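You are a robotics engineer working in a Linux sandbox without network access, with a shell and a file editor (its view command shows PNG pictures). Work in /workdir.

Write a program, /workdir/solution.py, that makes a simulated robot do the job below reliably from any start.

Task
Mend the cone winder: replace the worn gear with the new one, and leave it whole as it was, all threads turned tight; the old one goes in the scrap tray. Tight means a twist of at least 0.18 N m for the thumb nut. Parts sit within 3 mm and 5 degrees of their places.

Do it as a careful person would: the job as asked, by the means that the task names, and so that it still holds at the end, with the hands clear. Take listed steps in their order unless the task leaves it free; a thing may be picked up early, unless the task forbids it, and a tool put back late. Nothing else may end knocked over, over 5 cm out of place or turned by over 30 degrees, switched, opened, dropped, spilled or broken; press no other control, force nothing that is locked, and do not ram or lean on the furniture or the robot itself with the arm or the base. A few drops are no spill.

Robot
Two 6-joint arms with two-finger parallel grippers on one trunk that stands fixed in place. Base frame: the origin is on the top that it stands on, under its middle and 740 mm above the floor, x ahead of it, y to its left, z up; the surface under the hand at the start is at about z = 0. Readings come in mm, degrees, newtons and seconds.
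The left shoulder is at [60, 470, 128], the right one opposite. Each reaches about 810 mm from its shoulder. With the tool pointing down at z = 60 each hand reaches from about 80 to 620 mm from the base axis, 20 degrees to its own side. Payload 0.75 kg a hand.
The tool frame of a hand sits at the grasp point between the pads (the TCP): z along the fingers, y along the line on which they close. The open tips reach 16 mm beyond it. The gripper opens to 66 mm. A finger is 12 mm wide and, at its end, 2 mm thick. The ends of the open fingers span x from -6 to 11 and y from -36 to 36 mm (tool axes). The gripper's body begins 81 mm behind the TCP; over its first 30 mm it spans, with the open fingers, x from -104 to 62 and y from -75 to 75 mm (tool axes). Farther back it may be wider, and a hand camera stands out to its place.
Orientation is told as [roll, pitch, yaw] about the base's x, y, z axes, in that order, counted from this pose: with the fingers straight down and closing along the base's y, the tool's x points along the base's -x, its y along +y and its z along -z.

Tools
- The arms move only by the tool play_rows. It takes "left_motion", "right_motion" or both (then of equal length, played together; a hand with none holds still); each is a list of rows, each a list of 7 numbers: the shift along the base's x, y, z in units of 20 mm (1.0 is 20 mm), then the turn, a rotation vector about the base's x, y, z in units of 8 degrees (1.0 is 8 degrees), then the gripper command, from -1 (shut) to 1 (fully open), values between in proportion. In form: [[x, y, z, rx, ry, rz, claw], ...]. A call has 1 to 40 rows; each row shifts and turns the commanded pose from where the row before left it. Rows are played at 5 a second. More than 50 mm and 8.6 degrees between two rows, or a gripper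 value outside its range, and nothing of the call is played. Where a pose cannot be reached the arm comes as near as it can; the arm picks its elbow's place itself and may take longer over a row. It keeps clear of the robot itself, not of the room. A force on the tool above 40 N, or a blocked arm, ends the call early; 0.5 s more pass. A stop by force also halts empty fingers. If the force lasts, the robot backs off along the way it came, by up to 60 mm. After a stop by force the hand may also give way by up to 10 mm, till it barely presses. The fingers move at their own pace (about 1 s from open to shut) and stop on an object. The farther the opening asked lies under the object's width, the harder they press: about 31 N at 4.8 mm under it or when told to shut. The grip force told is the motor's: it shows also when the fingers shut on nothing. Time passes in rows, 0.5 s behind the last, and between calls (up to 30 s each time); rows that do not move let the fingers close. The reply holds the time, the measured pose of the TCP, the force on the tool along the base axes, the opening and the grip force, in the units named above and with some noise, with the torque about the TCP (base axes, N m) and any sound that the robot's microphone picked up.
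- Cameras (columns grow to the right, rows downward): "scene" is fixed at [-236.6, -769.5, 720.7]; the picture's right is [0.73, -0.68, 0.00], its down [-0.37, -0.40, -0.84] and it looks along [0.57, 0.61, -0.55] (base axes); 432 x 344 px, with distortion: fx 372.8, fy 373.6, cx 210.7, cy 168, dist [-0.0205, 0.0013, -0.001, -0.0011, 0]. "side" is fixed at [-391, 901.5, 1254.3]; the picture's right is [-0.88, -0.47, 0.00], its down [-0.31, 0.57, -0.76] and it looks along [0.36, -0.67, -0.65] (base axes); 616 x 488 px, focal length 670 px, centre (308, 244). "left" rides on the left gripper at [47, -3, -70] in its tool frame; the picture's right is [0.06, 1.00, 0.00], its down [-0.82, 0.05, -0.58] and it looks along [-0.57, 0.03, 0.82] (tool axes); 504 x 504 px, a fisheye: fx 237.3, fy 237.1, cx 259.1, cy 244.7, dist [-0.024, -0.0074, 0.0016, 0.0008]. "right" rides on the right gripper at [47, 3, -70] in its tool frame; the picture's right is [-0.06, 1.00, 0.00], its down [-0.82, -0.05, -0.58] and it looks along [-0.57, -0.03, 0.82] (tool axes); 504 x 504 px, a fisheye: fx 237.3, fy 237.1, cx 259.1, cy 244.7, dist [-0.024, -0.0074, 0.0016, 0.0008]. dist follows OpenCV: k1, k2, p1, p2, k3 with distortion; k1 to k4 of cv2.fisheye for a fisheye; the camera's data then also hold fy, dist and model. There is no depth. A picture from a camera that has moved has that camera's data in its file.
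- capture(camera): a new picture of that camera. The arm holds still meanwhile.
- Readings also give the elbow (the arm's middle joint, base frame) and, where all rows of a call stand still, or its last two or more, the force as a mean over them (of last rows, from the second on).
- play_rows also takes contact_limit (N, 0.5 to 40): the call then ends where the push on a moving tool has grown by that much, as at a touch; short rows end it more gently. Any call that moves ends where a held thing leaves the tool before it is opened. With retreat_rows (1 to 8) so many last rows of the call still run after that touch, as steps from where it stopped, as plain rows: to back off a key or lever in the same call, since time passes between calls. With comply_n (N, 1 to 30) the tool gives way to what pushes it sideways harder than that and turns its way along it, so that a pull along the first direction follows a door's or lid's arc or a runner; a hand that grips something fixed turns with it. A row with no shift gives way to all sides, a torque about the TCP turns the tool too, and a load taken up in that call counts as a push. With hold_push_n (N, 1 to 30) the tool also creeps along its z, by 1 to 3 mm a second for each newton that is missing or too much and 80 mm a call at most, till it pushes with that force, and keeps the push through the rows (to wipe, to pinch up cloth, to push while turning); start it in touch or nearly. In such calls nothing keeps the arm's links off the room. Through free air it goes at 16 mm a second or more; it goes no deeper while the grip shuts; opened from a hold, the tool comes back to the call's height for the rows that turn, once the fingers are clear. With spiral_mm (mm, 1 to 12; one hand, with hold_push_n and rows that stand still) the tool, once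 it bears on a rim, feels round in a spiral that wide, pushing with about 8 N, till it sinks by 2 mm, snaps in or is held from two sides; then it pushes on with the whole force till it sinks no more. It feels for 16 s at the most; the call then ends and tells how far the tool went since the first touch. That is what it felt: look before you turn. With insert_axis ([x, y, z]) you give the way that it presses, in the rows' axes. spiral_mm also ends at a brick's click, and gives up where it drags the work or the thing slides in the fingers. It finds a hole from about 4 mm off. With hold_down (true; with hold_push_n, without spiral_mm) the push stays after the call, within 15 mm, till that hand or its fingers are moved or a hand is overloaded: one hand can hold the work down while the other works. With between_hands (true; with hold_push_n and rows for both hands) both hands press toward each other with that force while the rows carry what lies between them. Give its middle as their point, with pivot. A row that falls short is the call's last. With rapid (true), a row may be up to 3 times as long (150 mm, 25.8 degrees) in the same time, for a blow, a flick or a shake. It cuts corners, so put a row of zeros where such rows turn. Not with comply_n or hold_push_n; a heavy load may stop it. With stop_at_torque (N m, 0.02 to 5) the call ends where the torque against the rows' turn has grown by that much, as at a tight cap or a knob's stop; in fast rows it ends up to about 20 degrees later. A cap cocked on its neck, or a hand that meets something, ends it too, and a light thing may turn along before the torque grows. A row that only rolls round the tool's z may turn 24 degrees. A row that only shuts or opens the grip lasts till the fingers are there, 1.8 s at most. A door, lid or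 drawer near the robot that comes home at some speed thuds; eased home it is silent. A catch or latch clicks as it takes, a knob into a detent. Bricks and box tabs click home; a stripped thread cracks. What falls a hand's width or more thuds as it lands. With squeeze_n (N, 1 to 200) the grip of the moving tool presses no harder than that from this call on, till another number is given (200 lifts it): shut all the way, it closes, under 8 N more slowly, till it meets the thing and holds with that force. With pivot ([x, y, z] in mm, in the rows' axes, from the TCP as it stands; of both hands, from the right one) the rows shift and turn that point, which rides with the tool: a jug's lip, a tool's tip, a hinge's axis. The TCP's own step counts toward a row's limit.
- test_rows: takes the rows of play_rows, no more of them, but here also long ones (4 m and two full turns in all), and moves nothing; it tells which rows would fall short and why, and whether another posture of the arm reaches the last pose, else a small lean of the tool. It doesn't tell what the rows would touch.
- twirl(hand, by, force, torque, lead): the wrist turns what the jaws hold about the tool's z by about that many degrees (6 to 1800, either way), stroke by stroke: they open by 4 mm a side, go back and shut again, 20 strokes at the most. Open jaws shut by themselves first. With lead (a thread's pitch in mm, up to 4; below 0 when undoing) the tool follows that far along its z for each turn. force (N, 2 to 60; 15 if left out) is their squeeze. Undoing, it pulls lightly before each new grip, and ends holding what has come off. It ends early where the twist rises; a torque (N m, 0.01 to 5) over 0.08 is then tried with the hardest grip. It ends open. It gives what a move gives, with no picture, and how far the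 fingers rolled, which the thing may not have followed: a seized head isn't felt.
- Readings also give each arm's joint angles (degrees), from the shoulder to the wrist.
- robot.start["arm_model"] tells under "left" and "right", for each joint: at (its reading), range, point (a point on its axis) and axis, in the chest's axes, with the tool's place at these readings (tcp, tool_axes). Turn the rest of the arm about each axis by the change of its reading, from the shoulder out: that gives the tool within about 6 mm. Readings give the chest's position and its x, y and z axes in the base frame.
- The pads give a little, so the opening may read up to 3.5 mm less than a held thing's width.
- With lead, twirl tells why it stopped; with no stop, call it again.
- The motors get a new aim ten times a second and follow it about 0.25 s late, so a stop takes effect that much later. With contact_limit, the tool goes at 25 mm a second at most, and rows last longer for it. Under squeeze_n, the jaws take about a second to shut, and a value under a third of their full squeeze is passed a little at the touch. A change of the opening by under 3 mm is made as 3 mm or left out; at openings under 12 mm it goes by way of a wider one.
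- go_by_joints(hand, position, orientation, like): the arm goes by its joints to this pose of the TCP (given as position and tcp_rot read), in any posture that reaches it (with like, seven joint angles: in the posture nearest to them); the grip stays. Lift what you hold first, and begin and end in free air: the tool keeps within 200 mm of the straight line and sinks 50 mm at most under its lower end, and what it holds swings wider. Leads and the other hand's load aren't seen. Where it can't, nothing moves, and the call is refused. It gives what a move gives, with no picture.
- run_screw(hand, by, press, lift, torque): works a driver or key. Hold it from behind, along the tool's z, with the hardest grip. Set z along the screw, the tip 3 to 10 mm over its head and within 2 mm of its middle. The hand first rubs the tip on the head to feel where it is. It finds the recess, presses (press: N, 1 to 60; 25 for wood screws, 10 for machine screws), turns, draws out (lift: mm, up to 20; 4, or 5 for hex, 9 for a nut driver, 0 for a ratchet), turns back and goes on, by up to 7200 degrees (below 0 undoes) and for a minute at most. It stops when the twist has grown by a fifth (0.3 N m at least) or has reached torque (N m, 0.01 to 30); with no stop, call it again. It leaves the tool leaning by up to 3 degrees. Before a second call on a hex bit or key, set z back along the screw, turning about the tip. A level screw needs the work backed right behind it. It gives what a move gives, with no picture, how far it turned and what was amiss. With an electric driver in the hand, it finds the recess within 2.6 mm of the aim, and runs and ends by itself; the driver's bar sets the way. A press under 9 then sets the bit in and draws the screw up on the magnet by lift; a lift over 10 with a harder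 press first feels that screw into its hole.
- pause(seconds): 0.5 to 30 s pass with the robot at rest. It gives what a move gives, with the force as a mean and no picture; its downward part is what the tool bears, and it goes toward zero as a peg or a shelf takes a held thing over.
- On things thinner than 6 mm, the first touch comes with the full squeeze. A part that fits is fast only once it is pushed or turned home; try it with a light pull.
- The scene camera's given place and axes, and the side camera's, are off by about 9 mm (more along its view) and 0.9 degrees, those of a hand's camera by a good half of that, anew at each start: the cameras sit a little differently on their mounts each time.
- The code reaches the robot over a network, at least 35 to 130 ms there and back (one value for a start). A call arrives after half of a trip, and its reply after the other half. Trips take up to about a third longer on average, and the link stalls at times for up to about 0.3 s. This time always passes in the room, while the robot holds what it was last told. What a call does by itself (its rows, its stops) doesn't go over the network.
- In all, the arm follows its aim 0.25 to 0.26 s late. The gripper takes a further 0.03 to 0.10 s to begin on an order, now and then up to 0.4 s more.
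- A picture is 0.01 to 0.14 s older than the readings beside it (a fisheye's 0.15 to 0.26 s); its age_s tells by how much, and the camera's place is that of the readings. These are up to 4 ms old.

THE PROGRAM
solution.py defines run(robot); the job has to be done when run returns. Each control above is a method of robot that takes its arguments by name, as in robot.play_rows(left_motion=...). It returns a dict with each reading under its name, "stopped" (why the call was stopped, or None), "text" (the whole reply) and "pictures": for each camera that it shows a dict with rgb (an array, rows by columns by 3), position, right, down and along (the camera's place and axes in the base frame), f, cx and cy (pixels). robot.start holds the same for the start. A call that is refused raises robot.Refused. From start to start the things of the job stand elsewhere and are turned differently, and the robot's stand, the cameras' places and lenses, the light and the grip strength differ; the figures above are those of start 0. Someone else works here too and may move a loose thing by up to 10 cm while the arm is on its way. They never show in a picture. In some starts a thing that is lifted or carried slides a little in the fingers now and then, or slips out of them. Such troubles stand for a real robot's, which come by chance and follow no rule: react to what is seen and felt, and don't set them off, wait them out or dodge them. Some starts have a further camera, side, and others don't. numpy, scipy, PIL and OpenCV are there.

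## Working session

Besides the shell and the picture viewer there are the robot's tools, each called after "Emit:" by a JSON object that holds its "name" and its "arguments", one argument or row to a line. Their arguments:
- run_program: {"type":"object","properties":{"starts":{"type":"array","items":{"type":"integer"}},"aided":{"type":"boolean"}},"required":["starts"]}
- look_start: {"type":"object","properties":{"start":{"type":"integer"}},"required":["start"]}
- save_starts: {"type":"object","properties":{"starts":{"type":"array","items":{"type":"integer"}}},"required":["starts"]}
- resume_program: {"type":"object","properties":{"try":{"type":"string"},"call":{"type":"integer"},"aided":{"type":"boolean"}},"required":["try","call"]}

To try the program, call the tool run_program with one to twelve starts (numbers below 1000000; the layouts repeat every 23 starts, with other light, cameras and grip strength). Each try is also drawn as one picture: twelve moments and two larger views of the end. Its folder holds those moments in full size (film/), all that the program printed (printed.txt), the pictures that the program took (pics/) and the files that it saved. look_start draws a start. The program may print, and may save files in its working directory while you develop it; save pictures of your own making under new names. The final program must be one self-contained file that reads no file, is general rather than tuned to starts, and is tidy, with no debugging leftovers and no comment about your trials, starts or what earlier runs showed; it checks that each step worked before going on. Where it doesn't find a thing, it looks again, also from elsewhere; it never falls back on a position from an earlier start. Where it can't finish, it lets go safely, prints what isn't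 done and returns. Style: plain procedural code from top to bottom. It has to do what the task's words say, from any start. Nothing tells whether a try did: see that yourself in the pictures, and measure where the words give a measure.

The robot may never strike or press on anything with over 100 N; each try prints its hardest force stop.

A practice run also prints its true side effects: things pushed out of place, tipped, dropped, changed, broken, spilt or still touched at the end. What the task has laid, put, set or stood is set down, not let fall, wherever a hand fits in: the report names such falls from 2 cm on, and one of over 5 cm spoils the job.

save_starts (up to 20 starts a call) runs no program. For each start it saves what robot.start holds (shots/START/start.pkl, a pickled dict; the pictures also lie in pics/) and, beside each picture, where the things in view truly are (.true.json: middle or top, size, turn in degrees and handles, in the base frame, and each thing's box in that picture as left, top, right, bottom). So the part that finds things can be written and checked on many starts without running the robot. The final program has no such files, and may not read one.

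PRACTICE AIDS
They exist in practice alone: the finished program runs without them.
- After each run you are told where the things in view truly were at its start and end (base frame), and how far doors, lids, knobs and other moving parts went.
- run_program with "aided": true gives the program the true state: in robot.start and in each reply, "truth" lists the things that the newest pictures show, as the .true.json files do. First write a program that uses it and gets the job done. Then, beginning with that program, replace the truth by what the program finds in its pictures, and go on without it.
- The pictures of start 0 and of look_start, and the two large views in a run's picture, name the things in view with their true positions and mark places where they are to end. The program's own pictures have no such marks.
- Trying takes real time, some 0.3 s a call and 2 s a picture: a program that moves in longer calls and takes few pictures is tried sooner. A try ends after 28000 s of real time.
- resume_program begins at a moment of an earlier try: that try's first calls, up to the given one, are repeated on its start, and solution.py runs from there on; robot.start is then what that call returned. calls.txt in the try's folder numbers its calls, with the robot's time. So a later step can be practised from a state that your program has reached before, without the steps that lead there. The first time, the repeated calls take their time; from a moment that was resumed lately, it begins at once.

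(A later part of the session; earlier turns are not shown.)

```bash
cd /workdir && cat dev/p4_look.py
```

```text
# ---------------------------------------------------------------- seeing where the hands and the parts are


def prepare(pic):
    pic = dict(pic)
    pic["image"] = pic["rgb"].astype(np.float32)
    return pic


def project_any(pic, points):
    """Pixels of points in the frame of any camera, and whether they are in its picture."""
    if pic.get("model") == "fisheye":
        pixels = project(pic, points)
        return pixels, in_view(pic, pixels, 3)
    flat = points[..., :2] / np.maximum(points[..., 2:], 1)
    flat = flat * (1 + pic.get("dist", [0])[0] * np.minimum((flat ** 2).sum(-1, keepdims=True), 2))
    pixels = flat * [pic["f"], pic.get("fy", pic["f"])] + [pic["cx"], pic["cy"]]
    return pixels, (pixels > 0).all(-1) & (pixels < np.array(pic["rgb"].shape[1::-1]) - 1).all(-1)


def guess_winder(pictures, around, span, yaws):
    """The pose in the base frame at which the winder's teal base and red crank best match the pictures."""
    inner = [(x, y, 30) for x in (-46, -38, 38, 46) for y in range(-90, 135, 14) if abs(x) > 40 or abs(y + 55) < 25]
    outer = [(x, y, 22) for x in (-62, 62) for y in range(-90, 135, 14)]
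    outer += [(x, y, 22) for x in range(-40, 41, 16) for y in (-113, 153)]
    crank = [(0, y, 94) for y in (66, 72, 78, 90, 98)]
    points = np.array(inner + outer + crank, float)
    offsets = np.arange(-span, span + 1, 6.0)
    shifts = np.stack(np.meshgrid(offsets, offsets, [0.0]), -1).reshape(-1, 1, 3)
    scores = np.zeros((len(yaws), len(shifts)))
    for pic in pictures:
        tone = tones(cv2.GaussianBlur(pic["rgb"], (0, 0), 1.0))
        teal = np.clip((-tone[..., 1] - 0.25) / 0.2, 0, 1) * (np.abs(tone[..., 2]) < 0.25)
        red = np.clip((tone[..., 1] - 0.45) / 0.25, 0, 1)
        maps = [cv2.GaussianBlur(m.astype(np.float32), (0, 0), blur) for m, blur in ((teal, 2), (red, 4))]
        for number, yaw in enumerate(yaws):
            placed = apply(around @ pose(turn=(0, 0, yaw)), points) + shifts
            pixels, seen = project_any(pic, apply(inv(camera_pose(pic)), placed))
            teal, red = [sample(m, pixels) * seen for m in maps]
            scores[number] += teal[:, :len(inner)].mean(1) - teal[:, len(inner):-len(crank)].mean(1)
            scores[number] += 0.3 * red[:, -len(crank):].mean(1)
    number, best = np.unravel_index(scores.argmax(), scores.shape)
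    return moved(around @ pose(turn=(0, 0, yaws[number])), shifts[best, 0])


def snap(hand):
    """A picture from a hand's camera, with the room's pose in it as the arm's joints tell it."""
    time.sleep(0.4)  # a picture is older than the readings beside it, so the arm has to stand for a moment
    reply = session["robot"].capture(camera=hand)
    pic = prepare(reply["pictures"][hand])
    pic["hand"], pic["tool"] = hand, inv(arms[hand]["mount"])
    pic["fingers"] = finger_shape(float(reading(hand, "width")))
    arms[hand]["q"] = solve(hand, camera_pose(pic) @ inv(arms[hand]["given mount"]), arms[hand]["q"])
    pic["room"] = pic["tool"] @ inv(hand_pose(hand))
    return pic


def frame_of(holder):
    """The pose in the room of what a part can be on: the room itself, a hand or another part."""
    if holder == "room":
        return np.eye(4)
    return hand_pose(holder) if holder in HANDS else frame_of(parts[holder]["on"]) @ parts[holder]["pose"]


def note(name, holder, T):
    """Remembers that a part is on this holder, at pose T in the room."""
    parts[name] = {"on": holder, "pose": inv(frame_of(holder)) @ T}


def other(hand):
    return HANDS[1 - HANDS.index(hand)]


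def scene_of(pic):
    """What a picture is expected to show."""
    hand = pic["hand"]
    scene = {name: (SHAPES[name], pic["room"] @ frame_of(name)) for name in parts}
    scene.update({name: (SHAPES[name], pic["tool"] @ part["pose"]) for name, part in parts.items() if part["on"] == hand})
    scene[hand] = (pic["fingers"], pic["tool"])
    scene[other(hand)] = (finger_shape(float(reading(other(hand), "width"))), pic["room"] @ hand_pose(other(hand)))
    return scene


def modelled(hand, q, errors):
    """The hand's pose as its camera would tell it, given the errors of the joints' readings, of the arm's place and
    of the camera's mount; and how that pose changes with each error."""
    frame = moved(arms[hand]["first frame"], errors[6:12])
    T, J = chain(hand, q + errors[:6])
    T, R, one, nil = frame @ T, frame[:3, :3], np.eye(3), np.zeros((3, 3))
    lever = np.radians(np.cross(one, T[:3, 3] - frame[:3, 3])).T
    J = np.block([[R @ J[:3], one, lever, T[:3, :3], nil], [R @ J[3:], nil, one, nil, T[:3, :3]]])
    return T @ pose(errors[12:15], errors[15:]), J


def calibrate():
    """Finds both arms' errors and the winder's place on the board from all sightings so far, by a Kalman filter."""
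    spread = [2, 2, 2, 3.5, 3, 2.5, 50, 50, 3, 0.3, 0.3, 5, 0.4, 0.3, 0.4, 0.4, 0.4, 0.3]
    places = {"left": slice(3, 21), "right": slice(21, 39)}
    for _ in range(3):
        known, state, doubt = session["errors"], np.zeros(39), np.diag(np.r_[0.4, 0.4, 0.1, spread, spread] ** 2)
        for hand, q, seen, base, noise, drift in session["sightings"]:
            doubt[:3, :3] += drift ** 2 * np.diag([1, 1, 0.2])
            doubt[places[hand], places[hand]][:6, :6] += 0.008 ** 2 * np.eye(6)
            G = np.zeros((9, 39))
            G[:3, :3] = np.eye(3)
            T, G[3:, places[hand]] = modelled(hand, q, known[places[hand]])
            miss = np.r_[base - known[:3], gap(T, seen)] - G @ (state - known)
            expected = G @ doubt @ G.T
            oddness = max(1.0, miss @ np.linalg.solve(expected + noise, miss) / 20)
            gain = doubt @ G.T @ inv(expected + oddness * noise)
            state, doubt = state + gain @ miss, doubt - gain @ G @ doubt
        session["errors"] = state
    parts["base"]["pose"] = pose((*state[:2], 0), state[2] * Z)
    for hand, place in places.items():
        arm, errors = arms[hand], state[place]
        arm["offsets"], arm["frame"] = errors[:6], moved(arm["first frame"], errors[6:12])
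        arm["mount"] = pose(errors[12:15], errors[15:]) @ arm["finger mount"]


# What a picture tells: whether it could be placed at all, how many points of the winder's outline fit and their share
# of all, the camera's pose in the room, the winder's x, y and yaw, and the covariance of these.
Sight = namedtuple("Sight", "placed count share camera base doubt")


def sight(pic, guess, reaches, spread, base_spread):
    """Fits the board and the winder to a picture, starting from a guess of the winder's pose."""
    hand, scene = pic["hand"], scene_of(pic)
    winder = ["base"] + [name for name in parts if place_of(name) == "base"]
    scene.update({name: (SHAPES[name], pic["room"] @ guess @ inv(frame_of("base")) @ frame_of(name)) for name in winder})
    outside = [name for name in scene if name != hand and place_of(name) != hand]
    movers = [(winder, pic["room"] @ pose(guess[:3, 3]), base_spread * np.array([1, 1, 0, 0, 0, 0.5])),
              (outside, pic["room"] @ pose(hand_pose(hand)[:3, 3]), spread)]
    winder = [name for name in winder if name not in TOOTHED]
    scene, quality, doubt = fit(pic, scene, ["board"] + winder, movers, reaches, set(winder[1:]) - session["untouched"])
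    count, share = tally(quality, "board", *winder)
    camera = inv(scene["board"][1])
    base = gap(np.eye(4), camera @ scene["base"][1])[[0, 1, 5]]
    log("look", hand, " ".join(f"{n[:2]}{c}/{s}" for n, (c, s) in quality.items()), gap(hand_pose(hand), camera @ pic["tool"]), hand_pose(hand)[:3, 3].round(), base, session["errors"][:3])
    return Sight(count >= 80 and share >= 0.55, *tally(quality, *winder), camera, base, doubt)


def shows_winder(seen):
    return seen.placed and seen.count >= 40 and seen.share >= 0.55


def learn_from(pic, seen):
    """Learns from a sight where the hand and the winder truly are. Returns whether the winder is clearly seen."""
    hand = pic["hand"]
    if seen.placed:
        signs, floor = np.r_[np.ones(3), -np.ones(6)], np.array([0.3, 0.3, 0.1, 0.25, 0.25, 0.25, 0.06, 0.06, 0.04])
        noise = seen.doubt * np.outer(signs, signs) + np.diag(floor ** 2)
        shift = seen.base - session["errors"][:3]
        pushed = shows_winder(seen) and shift @ np.linalg.solve(noise[:3, :3], shift) > 16
        sighted, drift = seen.camera @ inv(arms[hand]["finger mount"]), 30 + size(shift) if pushed else session["drift"]
        session["sightings"].append((hand, arms[hand]["q"], sighted, seen.base, noise, drift))
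        session["drift"] = 0.03
        calibrate()
        pic["tool"] = inv(arms[hand]["mount"])
        pic["room"] = pic["tool"] @ inv(hand_pose(hand))
    return shows_winder(seen)


def best_sight(pic):
    """The best fit of the winder: where it should be, slid along its length (which shows least), or farther off."""
    known = frame_of("base")
    best = sight(pic, known, (6, 3, 2, 2), (3, 3, 3, 0.7, 0.7, 0.7), 1.5)
    if best.share < 0.85 and len(outline(pic, scene_of(pic), ["base"])["points"]) > 80:
        guesses = [known @ pose(slide * Y) for slide in (0, -8, 8)]
        if not shows_winder(best):
            camera = dict(zip(("right", "down", "along", "position"), inv(pic["room"])[:3].T))
            guesses.append(guess_winder([{**pic, **camera}], known, 108, np.arange(-40, 41, 4)))
        for guess in guesses:
            seen = sight(pic, guess, (20, 14, 10, 6, 3, 2), (1, 1, 1, 0.3, 0.3, 0.3), 10)
            if shows_winder(seen) and seen.share > best.share + 0.08 and seen.count > best.count + 15:
                best = seen
    return best


def look(hand):
    """Takes a picture and learns from it."""
    pic, before = snap(hand), frame_of("base")
    learn_from(pic, best_sight(pic))
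    keep(pic)
    if size(gap(before, frame_of("base"))) > 10:
        raise Mishap("the winder has moved")
    return pic


def fit_fingers(pic):
    """Finds the dark fingers' outline wherever the camera may sit. Returns the share of it that fits, and the tool's
    pose in the camera's frame."""
    hand, given = pic["hand"], inv(arms[pic["hand"]]["given mount"])
    backdrop = ([slab("mat", (0, 0), (3000, 3000), 1, [(0, 200), (0, 210)], step=1e4, trust=0)], given)
    edge = outline(pic, {hand: (pic["fingers"], given), "backdrop": backdrop}, [hand])
    level, out = tones(cv2.GaussianBlur(pic["image"], (0, 0), 1.0))[..., 0], 2.5 * edge["normal"][::2]
    across, guesses, fits = np.stack(np.meshgrid(range(-15, 16), range(-15, 16), [0]), -1).reshape(-1, 1, 3), [], []
    for turn in (-1.6, -0.8, 0, 0.8, 1.6):
        for depth in range(-34, 35):
            T = pose(depth * Z, turn * Z) @ given
            pixels = project(pic, apply(T, edge["points"][::2]) + across)
            scores = np.clip((sample(level, pixels + out) - sample(level, pixels - out)) / 0.3, -1, 1).mean(1)
            guesses.append((scores.max(), moved(T, across[scores.argmax(), 0])))
    for score, T in sorted(guesses, key=lambda guess: -guess[0])[:20]:
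        movers = [([hand], T, (6, 6, 6, 0.3, 0.3, 0.3)), ([hand], np.eye(4), (0, 0, 0, 0, 0, 4))]
        scene, quality, _ = fit(pic, {hand: (pic["fingers"], T), "backdrop": backdrop}, [hand], movers, (5, 3, 2, 2))
        fits.append((score, tally(quality, hand)[1], scene[hand][1]))
    return max(fits, key=lambda found: found[0] + found[1])[1:]


def find_mount(hand, view):
    """Finds how the camera sits on the hand. Pictures from several turns of the hand are laid over each other, which
    blurs all but the fingers."""
    images = []
    for turn in (40, 0, -40, -80, 20, 70):
        go(hand, view @ pose(turn=turn * Z))
        pic = snap(hand)
        keep(pic)
        images.append(pic["image"])
        if len(images) >= 3:
            share, T = fit_fingers({**pic, "image": np.mean(images, axis=0)})
            log("mount", hand, round(share, 2), gap(inv(arms[hand]["given mount"]), T))
            if share > 0.95:
                break
    if share < 0.75:
        raise Mishap(f"the {hand} camera does not see the fingers")
    arms[hand]["mount"] = arms[hand]["finger mount"] = inv(T)


def get_bearings(hand, views):
    """Calibrates a hand's camera and its arm from pictures of the winder at these poses."""
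    arm, found = arms[hand], 0
    swing(hand, views[0])
    find_mount(hand, views[0])
    for view in views:
        go(hand, view)
        pic = snap(hand)
        if found:
            found += learn_from(pic, sight(pic, frame_of("base"), (14, 8, 4, 2, 2), (8, 8, 8, 2, 2, 2), 0.5))
            continue
        frame, winder = arm["frame"], guess_winder([pic], inv(arm["first frame"]), 66, np.arange(-10, 11, 2.5))
        arm["frame"] = inv(winder) @ camera_pose(pic) @ inv(arm["mount"]) @ inv(chain(hand, arm["q"])[0])
        pic["room"] = pic["tool"] @ inv(hand_pose(hand))
        found = int(learn_from(pic, sight(pic, frame_of("base"), (20, 14, 10, 6, 3, 2), (20, 20, 20, 4, 4, 4), 0.5)))
        arm["frame"] = arm["frame"] if found else frame
    if found < 2:
        raise Mishap(f"the {hand} camera did not find the winder")


# ---------------------------------------------------------------- finding the loose parts


def tooth_phase(pic, T):
    """The turn about its axis that puts the teeth of a gear at pose T (camera's frame) on those in the picture."""
    a = np.radians(np.arange(0, 360, 1.0))
    ring = apply(T, np.c_[32 * np.cos(a), 32 * np.sin(a), np.full(360, 8.0)])
    level = tones(sample(pic["image"], project(pic, ring)[None]))[0, :, 0]
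    return np.degrees(np.angle(((level - level.mean()) * np.exp(32j * a)).sum())) / 32


def refit(pic, name, guess, about, spread, reaches=(6, 3, 2, 2)):
    """Fits a part near a guess of its pose. spread is in the axes of the frame about; both are given in the room.

    Returns how many points of its outline fit, their share of all, and its pose.
    """
    scene, frame = scene_of(pic), pic["room"] @ about
    scene[name] = (SHAPES[name], pic["room"] @ guess)
    scene, quality, _ = fit(pic, scene, [name], [([name], frame, spread)], reaches)
    if name in TOOTHED:
        T = scene[name][1] @ pose(turn=tooth_phase(pic, scene[name][1]) * Z)
        scene[name] = (TOOTHED[name], T)
        scene, quality, _ = fit(pic, scene, [name], [([name], T, (0, 0, 0, 0, 0, 3)), ([name], frame, spread)], (3, 2, 2))
    return (*tally(quality, name), inv(pic["room"]) @ scene[name][1])


def middle_of(name, T):
    return apply(T, (CORNERS[name].min(0) + CORNERS[name].max(0)) / 2)


def place_of(name):
    """What a part is on, or None while it is not known where it is."""
    return parts[name]["on"] if name in parts else None


def load_of(hand):
    return next((name for name in parts if place_of(name) == hand), None)


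def lose(name):
    session["last seen"][name] = middle_of(name, frame_of(name))[:2]
    del parts[name]


def off_seat(name, T):
    """The shift and the turn by which a part at pose T is off its place on the winder; a round part's own turn aside."""
    seat = frame_of("base") @ SEATS[name]
    if name in ROUND:
        return np.r_[T[:3, 3] - seat[:3, 3], angle_between(T[:3, 2], Z), 0, 0]
    return gap(seat, T)


def ground_near(place, name):
    """A function that gives the height of what a part would lie on, at points near a place."""
    span = np.ptp(CORNERS[name], axis=0).max() * 0.6 + 20
    steps, eye = np.arange(-span, span, 2.0), np.r_[place[:2], 5000]
    scene = {thing: (SHAPES[thing], pose(-eye) @ frame_of(thing))
             for thing in parts if thing != name and place_of(thing) not in HANDS}
    directions = unit(np.stack(np.meshgrid(steps, steps, [-5000.0], indexing="ij"), -1).reshape(-1, 3))
    heights = np.maximum(0, 5000 + directions[:, 2] * cast(scene, directions)[0]).reshape(len(steps), -1)

    def ground(points):
        cells = np.clip(np.round((points[..., :2] - place[:2] + span) / 2), 0, len(steps) - 1).astype(int)
        return heights[cells[..., 0], cells[..., 1]]

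    return ground


LEANS = np.array([pose(turn=(x, y, 0)) for x in range(-21, 22, 3) for y in range(-21, 22, 3)])


def resting(name, place, turn, ground, scale=1.0):
    """The pose of a part that lies with its middle over a place, turned so; on uneven ground it leans.

    With a scale under or over 1, it is taken to miss or to touch what is just at its edge.
    """
    T = turn @ pose(-middle_of(name, np.eye(4)))
    points = apply(T, FILLINGS[name])
    heights = (ground(scale * points + np.r_[place[:2], 0]) - LEANS[:, 2, :3] @ points.T).max(1)
    best = (heights + 20 * (1 - LEANS[:, 2, 2])).argmin()
    return pose((*place[:2], heights[best])) @ LEANS[best] @ T


def fit_lying(pic, name, guess, reaches=(8, 4, 2, 2), slack=4):
    """Fits a part that lies about. One that lies on level ground is taken to stay on it."""
    middle, corners = middle_of(name, guess), apply(guess, CORNERS[name])
    level = np.abs(ground_near(middle, name)(corners) - corners[:, 2].min()).max() < 1.5 and name not in TOOTHED
    spread = (slack, slack, 0.4, 0.3, 0.3, slack) if level else (slack, slack, 3, 6, 6, slack)
    return refit(pic, name, guess, pose(middle), spread, reaches)


def fit_seated(pic, name, yaw=0.0, height=0.0):
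    """Fits a part on its pin or shaft."""
    guess = frame_of("base") @ SEATS[name] @ pose(height * Z, yaw * Z)
    return refit(pic, name, guess, guess, (0.7, 0.7, 4, 1.5, 1.5, 0.5 if name == "bridge" else 8), (10, 6, 3, 2, 2))


def convincing(name, count, share):
    return count >= 20 and share >= (0.45 if name in ("worn gear", "tray") else 0.55)


def confirm(pic, name):
    """Whether a part still lies where it was. If so, its pose is brought up to date; if not, it counts as lost."""
    count, share, T = fit_lying(pic, name, frame_of(name))
    log("confirm", name, count, round(share, 2), T[:3, 3], T[:3, 2] * 57.3, gap(frame_of(name), T))
    note(name, "room", T) if convincing(name, count, share) else lose(name)
    return name in parts


def likeness_to(pic, name):
    """For every second pixel: its ray, how much its colour is the part's rather than that of what is known to be there,
    and the point of what is known that it would show."""
    rows, cols = pic["rgb"].shape[:2]
    pixels = np.stack(np.meshgrid(np.arange(0, cols, 2.0), np.arange(0, rows, 2.0)), -1)
    directions, camera = rays(pic, pixels), inv(pic["room"])
    depth, paint, thing = [a.reshape(pixels.shape[:2]) for a in cast(scene_of(pic), directions.reshape(-1, 3))]
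    odd = tones(cv2.GaussianBlur(pic["image"], (0, 0), 0.8)[::2, ::2]) - PAINT_TONES[paint]
    odd -= np.median(odd[thing == "board"], axis=0) if (thing == "board").sum() > 500 else 0
    contrast = PAINT_TONES[SHAPES[name][0]["paint"]] - PAINT_TONES[paint]
    strength = np.maximum((contrast ** 2).sum(-1), 0.02)
    along = (odd * contrast).sum(-1) / strength
    astray = np.sqrt(((odd - along[..., None] * contrast) ** 2).sum(-1) / strength)
    likeness = np.clip(np.minimum(along, 1.2) - 0.5 * astray, 0, 1) * in_view(pic, pixels, 4) * ~np.isin(thing, HANDS)
    ways = directions @ camera[:3, :3].T
    fall = np.maximum(-ways[..., 2], 0.05)
    depth = np.minimum(depth, camera[2, 3] / fall) - np.ptp(CORNERS[name], axis=0).min() / 2 / fall
    return directions, likeness.astype(np.float32), camera[:3, 3] + ways * depth[..., None]


def guesses_for(pic, name, around, radius):
    """Poses in which a part would cover patches of its colour, with how well each does, the best first."""
    directions, likeness, places = likeness_to(pic, name)
    camera, extent = inv(pic["room"]), np.ptp(CORNERS[name], axis=0)
    blur = 0.15 * np.median(extent) * pic["f"] / camera[2, 3]
    smooth = cv2.GaussianBlur(likeness, (0, 0), blur) - 0.7 * cv2.GaussianBlur(likeness, (0, 0), 3 * blur)
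    peaks = (smooth == cv2.dilate(smooth, np.ones((15, 15)))) & (smooth > 0.08)
    peaks &= np.linalg.norm(places[..., :2] - around, axis=-1) < radius
    guesses = []
    for row, col in sorted(np.argwhere(peaks), key=lambda peak: -smooth[tuple(peak)])[:4]:
        place = places[row, col]
        ground = ground_near(place, name)
        width = min(int(0.75 * extent.max() * pic["f"] / size(place - camera[:3, 3]) / 2) + 3, 90)
        patch = np.pad(likeness, 2 * width)[row:row + 4 * width + 1, col:col + 4 * width + 1]
        window = np.pad(directions, [(width, width), (width, width), (0, 0)], "edge")
        window = window[row:row + 2 * width + 1, col:col + 2 * width + 1]
        for tilt, yaws in RESTS[name]:
            for yaw in yaws:
                turn = pose(turn=yaw * Z) @ pose(turn=tilt)
                T = resting(name, place, turn, ground)
                paints = cast({name: (SHAPES[name], pic["room"] @ T)}, window.reshape(-1, 3))[1]
                template = (paints == SHAPES[name][0]["paint"]).reshape(window.shape[:2]).astype(np.float32)
                if 0 < template.mean() < 1:
                    _, score, _, best = cv2.minMaxLoc(cv2.matchTemplate(patch, template, cv2.TM_CCOEFF_NORMED))
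                    middle = middle_of(name, T)
                    pixel = project(pic, apply(pic["room"], middle)) + 2.0 * (np.array(best) - width)
                    way = camera[:3, :3] @ rays(pic, pixel)
                    guesses.append((score, camera[:3, 3] + way * (middle[2] - camera[2, 3]) / min(way[2], -0.05), turn))
    poses = []
    for score, place, turn in sorted([guess for guess in guesses if guess[0] > 0.45], key=lambda guess: -guess[0])[:8]:
        free, touching = [resting(name, place, turn, ground_near(place, name), scale) for scale in (0.85, 1.15)]
        poses += [(score, free)] + [(score, touching)] * (size(gap(free, touching)) > 2)
    return poses


def search(pic, name, around, radius=160):
    """Looks for a part by its colour and its outline, in every way that it can lie, within a radius of a place.

    Returns whether it is there beyond doubt, what it is on and its pose, or None if nothing is like it.
    """
    if name in SEATS and name in session["last seen"] and size((frame_of("base") @ SEATS[name])[:2, 3] - around) < 60:
        yaws, heights = ALL_ROUND if name == "crank" else [0], {0, LOOSE.get(name, 0)}
        fits = [fit_seated(pic, name, yaw, height) for yaw in yaws for height in heights]
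        count, share, T = max(fits, key=lambda found: found[1] * min(found[0], 40))
        log("search seat", name, count, round(share, 2), off_seat(name, T))
        if convincing(name, count, share - 0.1):
            return True, "base", T
    fits = []
    for score, guess in guesses_for(pic, name, around, radius):
        count, share, T = fit_lying(pic, name, guess, (10, 8, 6, 4, 2, 2), 10)
        log("search", name, round(score, 2), middle_of(name, guess), guess[2, :3], count, round(share, 2), middle_of(name, T), T[2, :3])
        fits.append((convincing(name, count, share), score + share, T))
    if not fits:
        return None
    sure, _, T = max(fits, key=lambda found: found[:2])
    if name == "bridge":  # its long edges fit as well when it is slid along them
        fits = [fit_lying(pic, name, T @ pose(slide * Y)) for slide in range(-42, 43, 6)]
        count, share, T = max(fits, key=lambda found: found[0] * found[1])
        sure = convincing(name, count, share - 0.1)
        log("slid", count, share)
    return sure, "room", T
```

```bash
cd /workdir && cat dev/dk.py dev/hooks.py dev/lg.sh; ls runs | tail -30; ls runs/051_start503 runs/052_start503; cat runs/051_start503/printed.txt
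```

```text
import sys; sys.path.insert(0,"/workdir/dev")
from dv import *
import pickle,glob
for f in ('p2_shapes','p3_arm','p4_look','p5_handle','p6_job'): exec(open(f'/workdir/dev/{f}.py').read())
def loadk(path):
    d=pickle.load(open(path,'rb')); d['rgb']=cv2.imdecode(d['png'],1); d['image']=d['rgb'].astype(np.float32); d['name']=path
    d['fingers']=finger_shape(d['width']); return d
def ks(run): return sorted(glob.glob(f'/workdir/runs/{run}/k*.pkl'))
def plane(pic,T,z,x0,x1,y0,y1,res=0.125):
    xs=np.arange(x0,x1,res); ys=np.arange(y0,y1,res); P=np.stack(np.meshgrid(xs,ys,[z]),-1)[:,:,0]
    return sample(pic['rgb'],project(pic,apply(T,P)))[:,:,::-1].copy()

def log(*a): print(*a)
def keep(p): pass
def enter(p):
    """make the offline state equal to that of picture p"""
    global hand_pose, reading
    parts.clear(); parts.update({k:dict(v) for k,v in p['parts'].items()}); session['untouched']=p.get('seated',p.get('untouched',set()))
    hand_pose=lambda h:p['hands'][h]
    reading=lambda h,n:p['widths'][h]


import pickle
np.set_printoptions(precision=2, suppress=True, linewidth=200)
KEPT = []
DEV = {"from": None, "step": 0, "truth": True, "until": None}
import builtins
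def log(*a):
    with open("log.txt", "a") as f: builtins.print(f"[{session['reply']['clock']:.0f}]", *a, file=f)
def print(*a):
    log(*a); builtins.print(f"[{session['reply']['clock']:.0f}]", str(a[0])[:150])
def keep(pic):
    n = len(KEPT); KEPT.append(n)
    d = {k: v for k, v in pic.items() if k not in ("image", "fingers", "rgb")}
    d["png"] = cv2.imencode(".png", pic["rgb"])[1]
    d["width"] = float(reading(pic["hand"], "width")); d["parts"] = {k: dict(v) for k, v in parts.items()}; d["clock"] = session["reply"]["clock"]
    d["widths"] = {h: float(reading(h, "width")) for h in HANDS}; d["untouched"] = set(session["untouched"]); d["q"] = arms[pic["hand"]]["q"]; d["hands"] = {h: hand_pose(h) for h in HANDS}; d["truth"] = session["reply"].get("truth")
    pickle.dump(d, open(f"k{session['reply']['clock']:06.1f}_{n}.pkl", "wb"))
def status(hand, tag=""):
    r = session["reply"]; T = hand_pose(hand)
    log(tag, hand, T[:3, 3], turn_of(T @ inv(DOWN)), "F", r[hand + "_force"], "M", r[hand + "_moment"], "w", r[hand + "_width"], r[hand + "_grasp_force"], r["stopped"], [l for l in r["text"].split("\n") if not l.startswith(("left_", "right_", "chest", "clock", "left joints", "right joints", "truth"))])
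def truth(*names):
    if "truth" not in session["robot"].start or not DEV["truth"]: return
    r = session["robot"].capture(camera="side" if "side" in session["robot"].start["pictures"] or DEV.get("side") else "scene")
    for t in r.get("truth", {"things": []})["things"] if isinstance(r.get("truth"), dict) else r.get("truth", []):
        if "centre" in t and any(n in t["name"] for n in names): log("TRUE", t["name"], t["centre"], t.get("yaw"), t.get("tilt"))
def save_state(tag):
    pickle.dump(({h: {**a, "grip": tuple(a["grip"])} for h, a in arms.items()}, parts, {k: v for k, v in session.items() if k not in ("robot", "reply")}), open(f"state_{tag}.pkl", "wb")); log("STATE", tag, session["reply"]["clock"])
TRACE = []
_use = use
def use(tool, **arguments):
    r = _use(tool, **arguments)
    TRACE.append({"tool": tool, "args": arguments, "reply": {k: v for k, v in r.items() if k not in ("pictures", "truth")}, "q": {h: arms[h]["q"].copy() for h in HANDS}, "true": {h: hand_pose(h) for h in HANDS}, "aim": {h: arms[h]["aim"].copy() for h in HANDS}})
    return r
def save_trace():
    pickle.dump((TRACE, {h: {**a, "grip": None} for h, a in arms.items()}), open("trace.pkl", "wb"))
def load_state(robot, path):
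    session.update(robot=robot, reply=robot.start)
    a, p, *s = pickle.load(open(path, "rb")); arms.update(a); parts.update(p); session.update(*s)
    for h in HANDS: arms[h]["grip"] = Grip(*arms[h]["grip"])
_persist = persist
def persist(step, *arguments):
    DEV["step"] += 1
    if DEV["from"] and DEV["step"] <= DEV["from"][1]: return
    if DEV["until"] and DEV["step"] > DEV["until"]: return
    if step is not begin: log("STEP", DEV["step"], step.__name__, *arguments)
    _persist(step, *arguments); save_state(DEV["step"])
_run = run
def run(robot):
    global set_up_arm
    if DEV["from"]:
        set_up_arm = lambda h: h == "right" and load_state(robot, f"/workdir/runs/{DEV['from'][0]}/state_{DEV['from'][1]}.pkl")
    try: _run(robot)
    finally: save_trace()
def mean_force(hand):
    play(hand, [row_of(hand, np.zeros(6))] * 3); return session["reply"].get(hand + "_mean force")
#!/bin/bash
# lg.sh run [from-pattern] : the log without looks
sed -n "/${2:-.}/,\$p" /workdir/runs/$1/log.txt | grep -v "\] look\|\] travel\|\] search\|STATE" | cut -c1-${W:-170}
048_start315
048_start316
048_start321
048_start322
048_start324
048_start327
048_start329
050_start202
050_start207
050_start208
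050_start209
050_start211
050_start324
050_start400
050_start404
051_start502
051_start503
051_start504
051_start509
051_start511
051_start512
051_start513
051_start514
051_start516
051_start517
051_start518
051_start520
052_start503
052_start504
052_start516
runs/051_start503:
calls.txt
film
film.png
pics
printed.txt
solution.py

runs/052_start503:
calls.txt
film
film.png
k0009.7_0.pkl
k0012.8_1.pkl
k0015.9_2.pkl
k0061.1_3.pkl
k0064.2_4.pkl
k0067.3_5.pkl
k0100.5_6.pkl
k0104.2_7.pkl
k0107.5_8.pkl
k0111.5_9.pkl
k0118.6_10.pkl
k0130.8_11.pkl
k0133.1_12.pkl
k0150.9_13.pkl
k0165.9_14.pkl
k0177.4_15.pkl
k0189.2_16.pkl
k0191.5_17.pkl
k0201.1_18.pkl
k0226.0_19.pkl
k0241.7_20.pkl
k0267.3_21.pkl
k0292.2_22.pkl
k0312.7_23.pkl
k0335.0_24.pkl
k0366.8_25.pkl
k0398.6_26.pkl
k0427.4_27.pkl
k0447.7_28.pkl
k0449.9_29.pkl
k0462.0_30.pkl
k0466.4_31.pkl
k0476.7_32.pkl
k0478.7_33.pkl
k0491.1_34.pkl
k0500.7_35.pkl
k0503.5_36.pkl
k0503.5_37.pkl
k0513.6_38.pkl
k0518.2_39.pkl
k0524.8_40.pkl
k0527.0_41.pkl
k0533.5_42.pkl
k0539.5_43.pkl
k0545.8_44.pkl
k0560.7_45.pkl
k0563.0_46.pkl
k0572.6_47.pkl
k0577.2_48.pkl
k0594.4_49.pkl
k0599.9_50.pkl
k0615.5_51.pkl
k0617.7_52.pkl
k0632.2_53.pkl
k0649.4_54.pkl
k0656.8_55.pkl
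k0686.0_56.pkl
k0717.5_57.pkl
k0746.0_58.pkl
k0775.5_59.pkl
k0804.9_60.pkl
k0838.5_61.pkl
k0861.8_62.pkl
k0895.0_63.pkl
k0908.9_64.pkl
k0911.6_65.pkl
k0916.1_66.pkl
k0918.7_67.pkl
k0926.0_68.pkl
k0929.6_69.pkl
k0933.0_70.pkl
k0947.9_71.pkl
k0958.7_72.pkl
k0974.3_73.pkl
k0976.7_74.pkl
k0985.6_75.pkl
k1001.4_76.pkl
k1005.2_77.pkl
k1023.1_78.pkl
k1034.5_79.pkl
k1036.8_80.pkl
log.txt
pics
printed.txt
solution.py
state_1.pkl
state_10.pkl
state_11.pkl
state_12.pkl
state_13.pkl
state_14.pkl
state_2.pkl
state_3.pkl
state_4.pkl
state_5.pkl
state_6.pkl
state_7.pkl
state_8.pkl
state_9.pkl
trace.pkl
Looking from elsewhere, as the left hand has no clear way
Looking from elsewhere, as the left hand has no clear way
Looking from elsewhere, as the left hand has no clear way
Stopped, as the worn gear was not found. Not done: check the tray and take the hands away.
```

```bash
cd /workdir && cat dev/p3_arm.py
```

```text
# ---------------------------------------------------------------- the arms

HANDS = ("left", "right")
DOWN = np.diag([-1.0, 1.0, -1.0, 1.0])
JOINTS = [0, 1, 3, 4, 5, 6]
POSTURES = np.array([[-90, -90, 22, -80, 10, -180], [180, 120, 170, 80, 170, 180]])  # the joint angles that are used
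ELBOW_UP = np.array([60.0, 25, 70, 0, 85, 60])
STIFFNESS = np.array([2.6, 5.0, 6.0, 0.9, 1.4, 0.4])  # N m for each degree more

session = {}  # the robot, its last reply and what has been learnt so far
arms = {}
parts = {}  # for each thing whose place is known: what it is on, and its pose on that


class Unfinished(Exception):
    """A step of the job could not be done."""


class Mishap(Unfinished):
    """A step went wrong in a way that another attempt may mend."""


def down(position, yaw=0.0, pitch=0.0):
    """The pose of a hand that points down."""
    return pose(position, (0, 0, yaw)) @ pose(turn=(0, pitch, 0)) @ DOWN


def reading(hand, name):
    return np.array(session["reply"][f"{hand}_{name}"], float)


def read_pose(hand):
    T = pose(reading(hand, "position"))
    T[:3, :3] = Rotation.from_euler("xyz", reading(hand, "tcp_rot"), degrees=True).as_matrix()
    return T @ DOWN


def chain(hand, q):
    """The tool's pose at these joint angles, and how it changes with each."""
    arm, T, axes, points = arms[hand], np.eye(4), [], []
    turns = Rotation.from_rotvec(arm["axes"] * (q - arm["at"])[:, None], degrees=True).as_matrix()
    for axis, point, R in zip(arm["axes"], arm["points"], turns):
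        axes.append(T[:3, :3] @ axis)
        points.append(apply(T, point))
        T = T @ np.r_[np.c_[R, point - R @ point], [[0, 0, 0, 1]]]
    T = T @ arm["tool"]
    return T, np.r_[np.radians(np.cross(axes, T[:3, 3] - points)).T, np.transpose(axes)]


def solve(hand, goal, q, damping=0.02):
    """The joint angles near q that bring the tool to the goal."""
    weights = np.array([1, 1, 1, 3, 3, 3.0])
    for _ in range(12):
        T, J = chain(hand, q)
        J = J * weights[:, None]
        step = np.linalg.solve(J.T @ J + damping * np.eye(6), J.T @ (gap(T, goal) * weights))
        q = q + step / max(1.0, np.abs(step).max() / 15)
        if np.abs(step).max() < 0.003:
            break
    return q


def set_up_arm(hand):
    start = session["reply"]
    model, chest = start["arm_model"][hand], np.array(start["chest position"])
    tool = pose(chest + model["tcp"])
    tool[:3, :3] = Rotation.from_matrix(np.transpose(model["tool_axes"])).as_matrix()
    at, mount = np.array(model["at"])[JOINTS], inv(read_pose(hand)) @ camera_pose(start["pictures"][hand])
    arms[hand] = {
        "range": np.clip(np.array(model["range"])[JOINTS].T + [[3], [-3]], *POSTURES),
        "at": at, "axes": unit(np.array(model["axis"])[JOINTS]), "points": np.array(model["point"])[JOINTS] + chest,
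        "tool": tool, "q": at, "aim": at.copy(), "rows": 0, "claw": 1.0, "lessons": np.zeros(6),
        "sag": np.array([0, 0, -0.4, 0, 0, 0.1]), "friction": np.array([0.15, 0.3, 0.42, 0.15, 0.18, 0.2]),
        "spin": np.sign(np.array(model["axis"][-1]) @ tool[:3, 2]),
        "mount": mount, "given mount": mount, "finger mount": mount,
    }


def use(tool, **arguments):
    """Calls one of the robot's tools and takes in the readings."""
    session["reply"] = getattr(session["robot"], tool)(**arguments)
    session["snaps"] += "snap" in session["reply"]["text"]
    for hand in HANDS:
        arms[hand]["q"] = solve(hand, read_pose(hand), reading(hand, "joint angles")[JOINTS])
    return session["reply"]


def pose_at(hand, q):
    """Where in the room the hand truly is when its joints read q."""
    return arms[hand]["frame"] @ chain(hand, q + arms[hand]["offsets"])[0]


def hand_pose(hand):
    return pose_at(hand, arms[hand]["q"])


def joints_for(hand, goal, near):
    arm = arms[hand]
    return solve(hand, inv(arm["frame"]) @ goal, near + arm["offsets"]) - arm["offsets"]


def posture(hand, goal):
    """The joint angles for a pose in the room with the elbow up, or None where the arm has none."""
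    arm, q = arms[hand], ELBOW_UP.copy()
    for _ in range(2):
        seen = (inv(pose_at(hand, q)) @ goal)[:3, 0]
        q[5] = wrapped(q[5] + arm["spin"] * np.degrees(np.arctan2(seen[1], seen[0])))
        q = joints_for(hand, goal, q)
    q[5] = wrapped(q[5])
    miss = gap(pose_at(hand, q), goal)
    return q if size(miss) < 0.5 and (q > arm["range"][0]).all() and (q < arm["range"][1]).all() else None


def row_of(hand, step):
    return [*(np.array(step[:3]) / 20), *(np.array(step[3:]) / 8), arms[hand]["claw"]]


def play(hand, rows, **options):
    for first in range(0, len(rows), 40):
        reply = use("play_rows", **{hand + "_motion": np.array(rows[first:first + 40], float).tolist()}, **options)
        if reply["stopped"] or "out of reach" in reply["text"]:
            return reply["stopped"] or "out of reach"
    return None


def leads(hand, q):
    """By how many degrees each joint's aim has to lead it: to bear the arm's weight, and to overcome its friction."""
    load = abs(np.degrees(chain(hand, q)[1][2, 1])) * np.eye(6)[1]
    return arms[hand]["sag"] - 0.003 * load, arms[hand]["friction"] + 0.0018 * load


def aim_at(hand, aims, most=8.4, **options):
    """Sends the joints' aims through these angles. Returns why the arm was stopped, if it was."""
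    arm, rows = arms[hand], []
    poses = [chain(hand, aim)[0] for aim in [arm["aim"], *aims]]
    for before, after in zip(poses, poses[1:]):
        step = gap(before, after)
        pieces = int(max(size(step[:3]) / 48, size(step[3:]) / most)) + 1
        rows += [row_of(hand, step / pieces)] * pieces
    stopped = play(hand, rows, **options)
    arm["aim"], arm["rows"] = (arm["q"], np.inf) if stopped else (aims[-1], arm["rows"] + len(rows))
    return stopped


def steer(hand, path, free=True, force=(0, 0, 0), **options):
    """Takes the arm through these joint angles, one set a row, building up this force (N) along the way.

    A joint that is to move is led by its friction, one that is to stand is not. Moves in free air teach the leads.
    """
    arm, aims = arms[hand], []
    first, mark, heading = arm["q"], arm["q"], np.zeros(6)
    torques = np.degrees(chain(hand, first + arm["offsets"])[1][:3]).T @ (np.array(force) @ arm["frame"][:3, :3]) / 1000
    for number, q in enumerate(path):
        going = np.abs(q - mark) > 0.08
        heading, mark = np.where(going, np.sign(q - mark), heading), np.where(going, q, mark)
        sag, friction = leads(hand, q)
        aims.append(q + sag + heading * friction + torques / STIFFNESS * (number + 1) / len(path))
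    stopped = aim_at(hand, aims, **options)
    if free and not stopped:
        telling = heading * (path[-1] - [first, *path][max(len(path) - 3, 0)]) > 0.6
        arm["lessons"] += telling
        lesson = telling * np.clip(path[-1] - arm["q"], -0.7, 0.7) * np.maximum(0.1, 1 / (arm["lessons"] + 3))
        arm["sag"], arm["friction"] = arm["sag"] + lesson, np.maximum(arm["friction"] + 0.3 * heading * lesson, 0.05)
    return stopped


def follow(hand, poses, **options):
    check_hold(hand)
    path = [arms[hand]["q"]]
    for goal in poses:
        path.append(joints_for(hand, goal, path[-1]))
        if size(gap(pose_at(hand, path[-1]), goal)) > 2 or abs(path[-1][5]) > 174:
            raise Mishap(f"the way is out of the {hand} arm's reach")
    return steer(hand, path[1:], **options)


def line(hand, start, goal, speed):
    """Poses along the straight way, at most speed mm apart and closer at both ends. The wrist keeps to its range."""
    step, rolls = gap(start, goal), np.zeros(2)
    if size(step[3:]) > 8:
        ends = [posture(hand, T) for T in (start, goal)]
        rolls = arms[hand]["spin"] * np.array([arms[hand]["q"][5] if q is None else q[5] for q in ends])
        start = start @ pose(turn=-rolls[0] * Z)
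        step = gap(start, goal @ pose(turn=-rolls[1] * Z))
    count = max(size(step[:3]) / speed, (size(step[3:]) + abs(rolls[1] - rolls[0])) / 6)
    if count <= 1:
        return [goal]
    share = np.linspace(0, 1, int(np.ceil(1.25 * count)) + 2)[1:]
    share -= 0.25 * np.sin(2 * np.pi * share) / (2 * np.pi)
    return [moved(start, step * s) @ pose(turn=(rolls[0] + s * (rolls[1] - rolls[0])) * Z) for s in share]


def go(hand, *goals, speed=28.0):
    """Moves through free air, by way of each goal in turn."""
    path, start = [], hand_pose(hand)
    for goal in goals:
        path += line(hand, start, goal, speed)
        start = goal
    stopped = follow(hand, path)
    if stopped:
        raise Mishap(f"the {hand} arm was stopped on its way ({stopped})")


def levers(hand, at):
    """Where a point of the tool's frame is, and how each joint shifts it and turns the tool, for each degree."""
    arm = arms[hand]
    T, J = chain(hand, arm["q"] + arm["offsets"])
    R = arm["frame"][:3, :3]
    swings = np.cross(np.radians(J[3:].T), T[:3, :3] @ at).T
    return apply(arm["frame"] @ T, at), np.r_[R @ (J[:3] + swings), R @ J[3:]]


def sink(hand, depth):
    """Lowers the hand by the shoulder alone. Friction locks the other joints, so it does not stray sideways."""
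    arm, step = arms[hand], -depth / levers(hand, np.zeros(3))[1][2, 1]
    sag, friction = leads(hand, arm["q"])
    aims = np.tile(arm["aim"], (int(abs(depth) / 2.5) + 2, 1))
    aims[:, 1] = arm["q"][1] + sag[1] + np.sign(step) * friction[1] + np.linspace(0, step, len(aims) + 1)[1:]
    stopped = aim_at(hand, aims)
    if stopped:
        raise Mishap(f"the {hand} arm was stopped ({stopped})")


def trim(hand, goal, at, short=0.0, across=0.45, along=1.3, about=1.5):
    """Brings a point of the tool's frame to its place at the goal, or so many mm short of it on the shoulder's arc.

    The shoulder sets the height and the wrist the rest. The joints stick and then jump by a mm or more, so a joint
    that is a little off backs away and comes again, till the point is near enough.
    """
    arm, used, back_off = arms[hand], [1, 3, 4, 5], np.array([0, 0.8, 0, 0.8, 0.9, 1.0])
    planned, idle = joints_for(hand, goal, arm["q"]), back_off == 0
    for attempt in range(24):
        point, J = levers(hand, at)
        miss = np.r_[apply(goal, at) - point, gap(hand_pose(hand), goal)[5]]
        step = np.zeros(6)
        step[used] = np.linalg.solve(J[np.ix_([0, 1, 2, 5], used)], miss)
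        step[1] += short / J[2, 1]
        errors = np.linalg.norm(J[:3], axis=0) * np.abs(step) / (1 + 0.04 * attempt)
        astray, askew = size(errors[3:5]) > across, abs(miss[3]) / (1 + 0.04 * attempt) > about
        wanted = np.r_[0, errors[1] > along, 0, astray & (errors[3:5] > 0.6 * across), askew]
        if attempt and not wanted.any():
            log("trim", attempt, errors[[1, 3, 4]], miss)
            return
        target, heading = np.where(idle, planned, arm["q"] + wanted * step), wanted * np.sign(step)
        near = heading * (np.abs(step) < back_off)
        if near[1]:
            heading[1] = near[1] = np.sign(-J[2, 1])
        sag, friction = leads(hand, target)
        before, there = target + sag - near * (back_off + friction), target + sag + heading * friction
        stopped = aim_at(hand, [before, before, there, there] * int(wanted.any()) + [target + sag])
        if stopped:
            raise Mishap(f"the {hand} arm was stopped ({stopped})")
        arm["sag"] += (0.15 * wanted + 0.08 * idle) * np.clip(target - arm["q"], -0.5, 0.5)
    log("trim failed", errors, miss)


def arrive(hand, goal, at, short=0.0, **limits):
    """Comes down on a pose from just above it, finely."""
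    q = joints_for(hand, goal, arms[hand]["q"])
    q[1] += (short + 6) / levers(hand, at)[1][2, 1]
    above = pose_at(hand, q)
    if hand_pose(hand)[2, 3] > above[2, 3] + 14:
        go(hand, raised(above, 9), speed=16)
    for _ in range(3):
        go(hand, above, speed=5)
        miss = gap(hand_pose(hand), above)
        if size(miss[:2]) < 3 and size(miss[3:]) < 1.2:
            break
    trim(hand, goal, at, short, **limits)


def set_opening(hand, width):
    arms[hand]["claw"] = float(np.clip(width / 33 - 1, -1, 1))
    play(hand, [row_of(hand, np.zeros(6))])
    return float(reading(hand, "width"))


def swing(hand, goal):
    """Goes through free air by the joints. After that the commanded pose is known exactly."""
    arm = arms[hand]
    q = joints_for(hand, goal, arm["q"])
    aim = q + leads(hand, q)[0]
    T = chain(hand, aim)[0]
    orientation = Rotation.from_matrix((T @ DOWN)[:3, :3]).as_euler("xyz", degrees=True)
    use("go_by_joints", hand=hand, position=T[:3, 3].tolist(), orientation=orientation.tolist(),
        like=np.insert(aim, 2, 0).tolist())
    arm["aim"], arm["rows"] = aim, 0


def relax(hand):
    """Lets the arm rest where it is, pushing on nothing."""
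    steer(hand, [arms[hand]["q"]], free=False)


def roll(hand, angle, speed=20.0, **options):
    """Turns the wrist's last joint alone; above 0 is clockwise, seen from behind the hand."""
    arm = arms[hand]
    turns = np.linspace(0, arm["spin"] * angle, int(np.ceil(abs(angle) / speed)) + 1)[1:]
    return aim_at(hand, [arm["aim"] + turn * np.eye(6)[5] for turn in turns], 24, **options)


def twist(hand, angle, centre, **options):
    """Like roll, but about a line through this point of the tool's frame, which the wrist keeps in its place."""
    arm, (point, J), aims = arms[hand], levers(hand, centre), []
    for turn in np.linspace(0, arm["spin"] * angle, int(np.ceil(abs(angle) / 8.25)) + 1)[1:]:
        step = turn * np.eye(6)[5]
        step[3:5] = np.linalg.solve(J[:2, 3:5], (point - apply(pose_at(hand, arm["q"] + step), centre))[:2])
        aims.append(arm["aim"] + step)
    return aim_at(hand, aims, **options)
```

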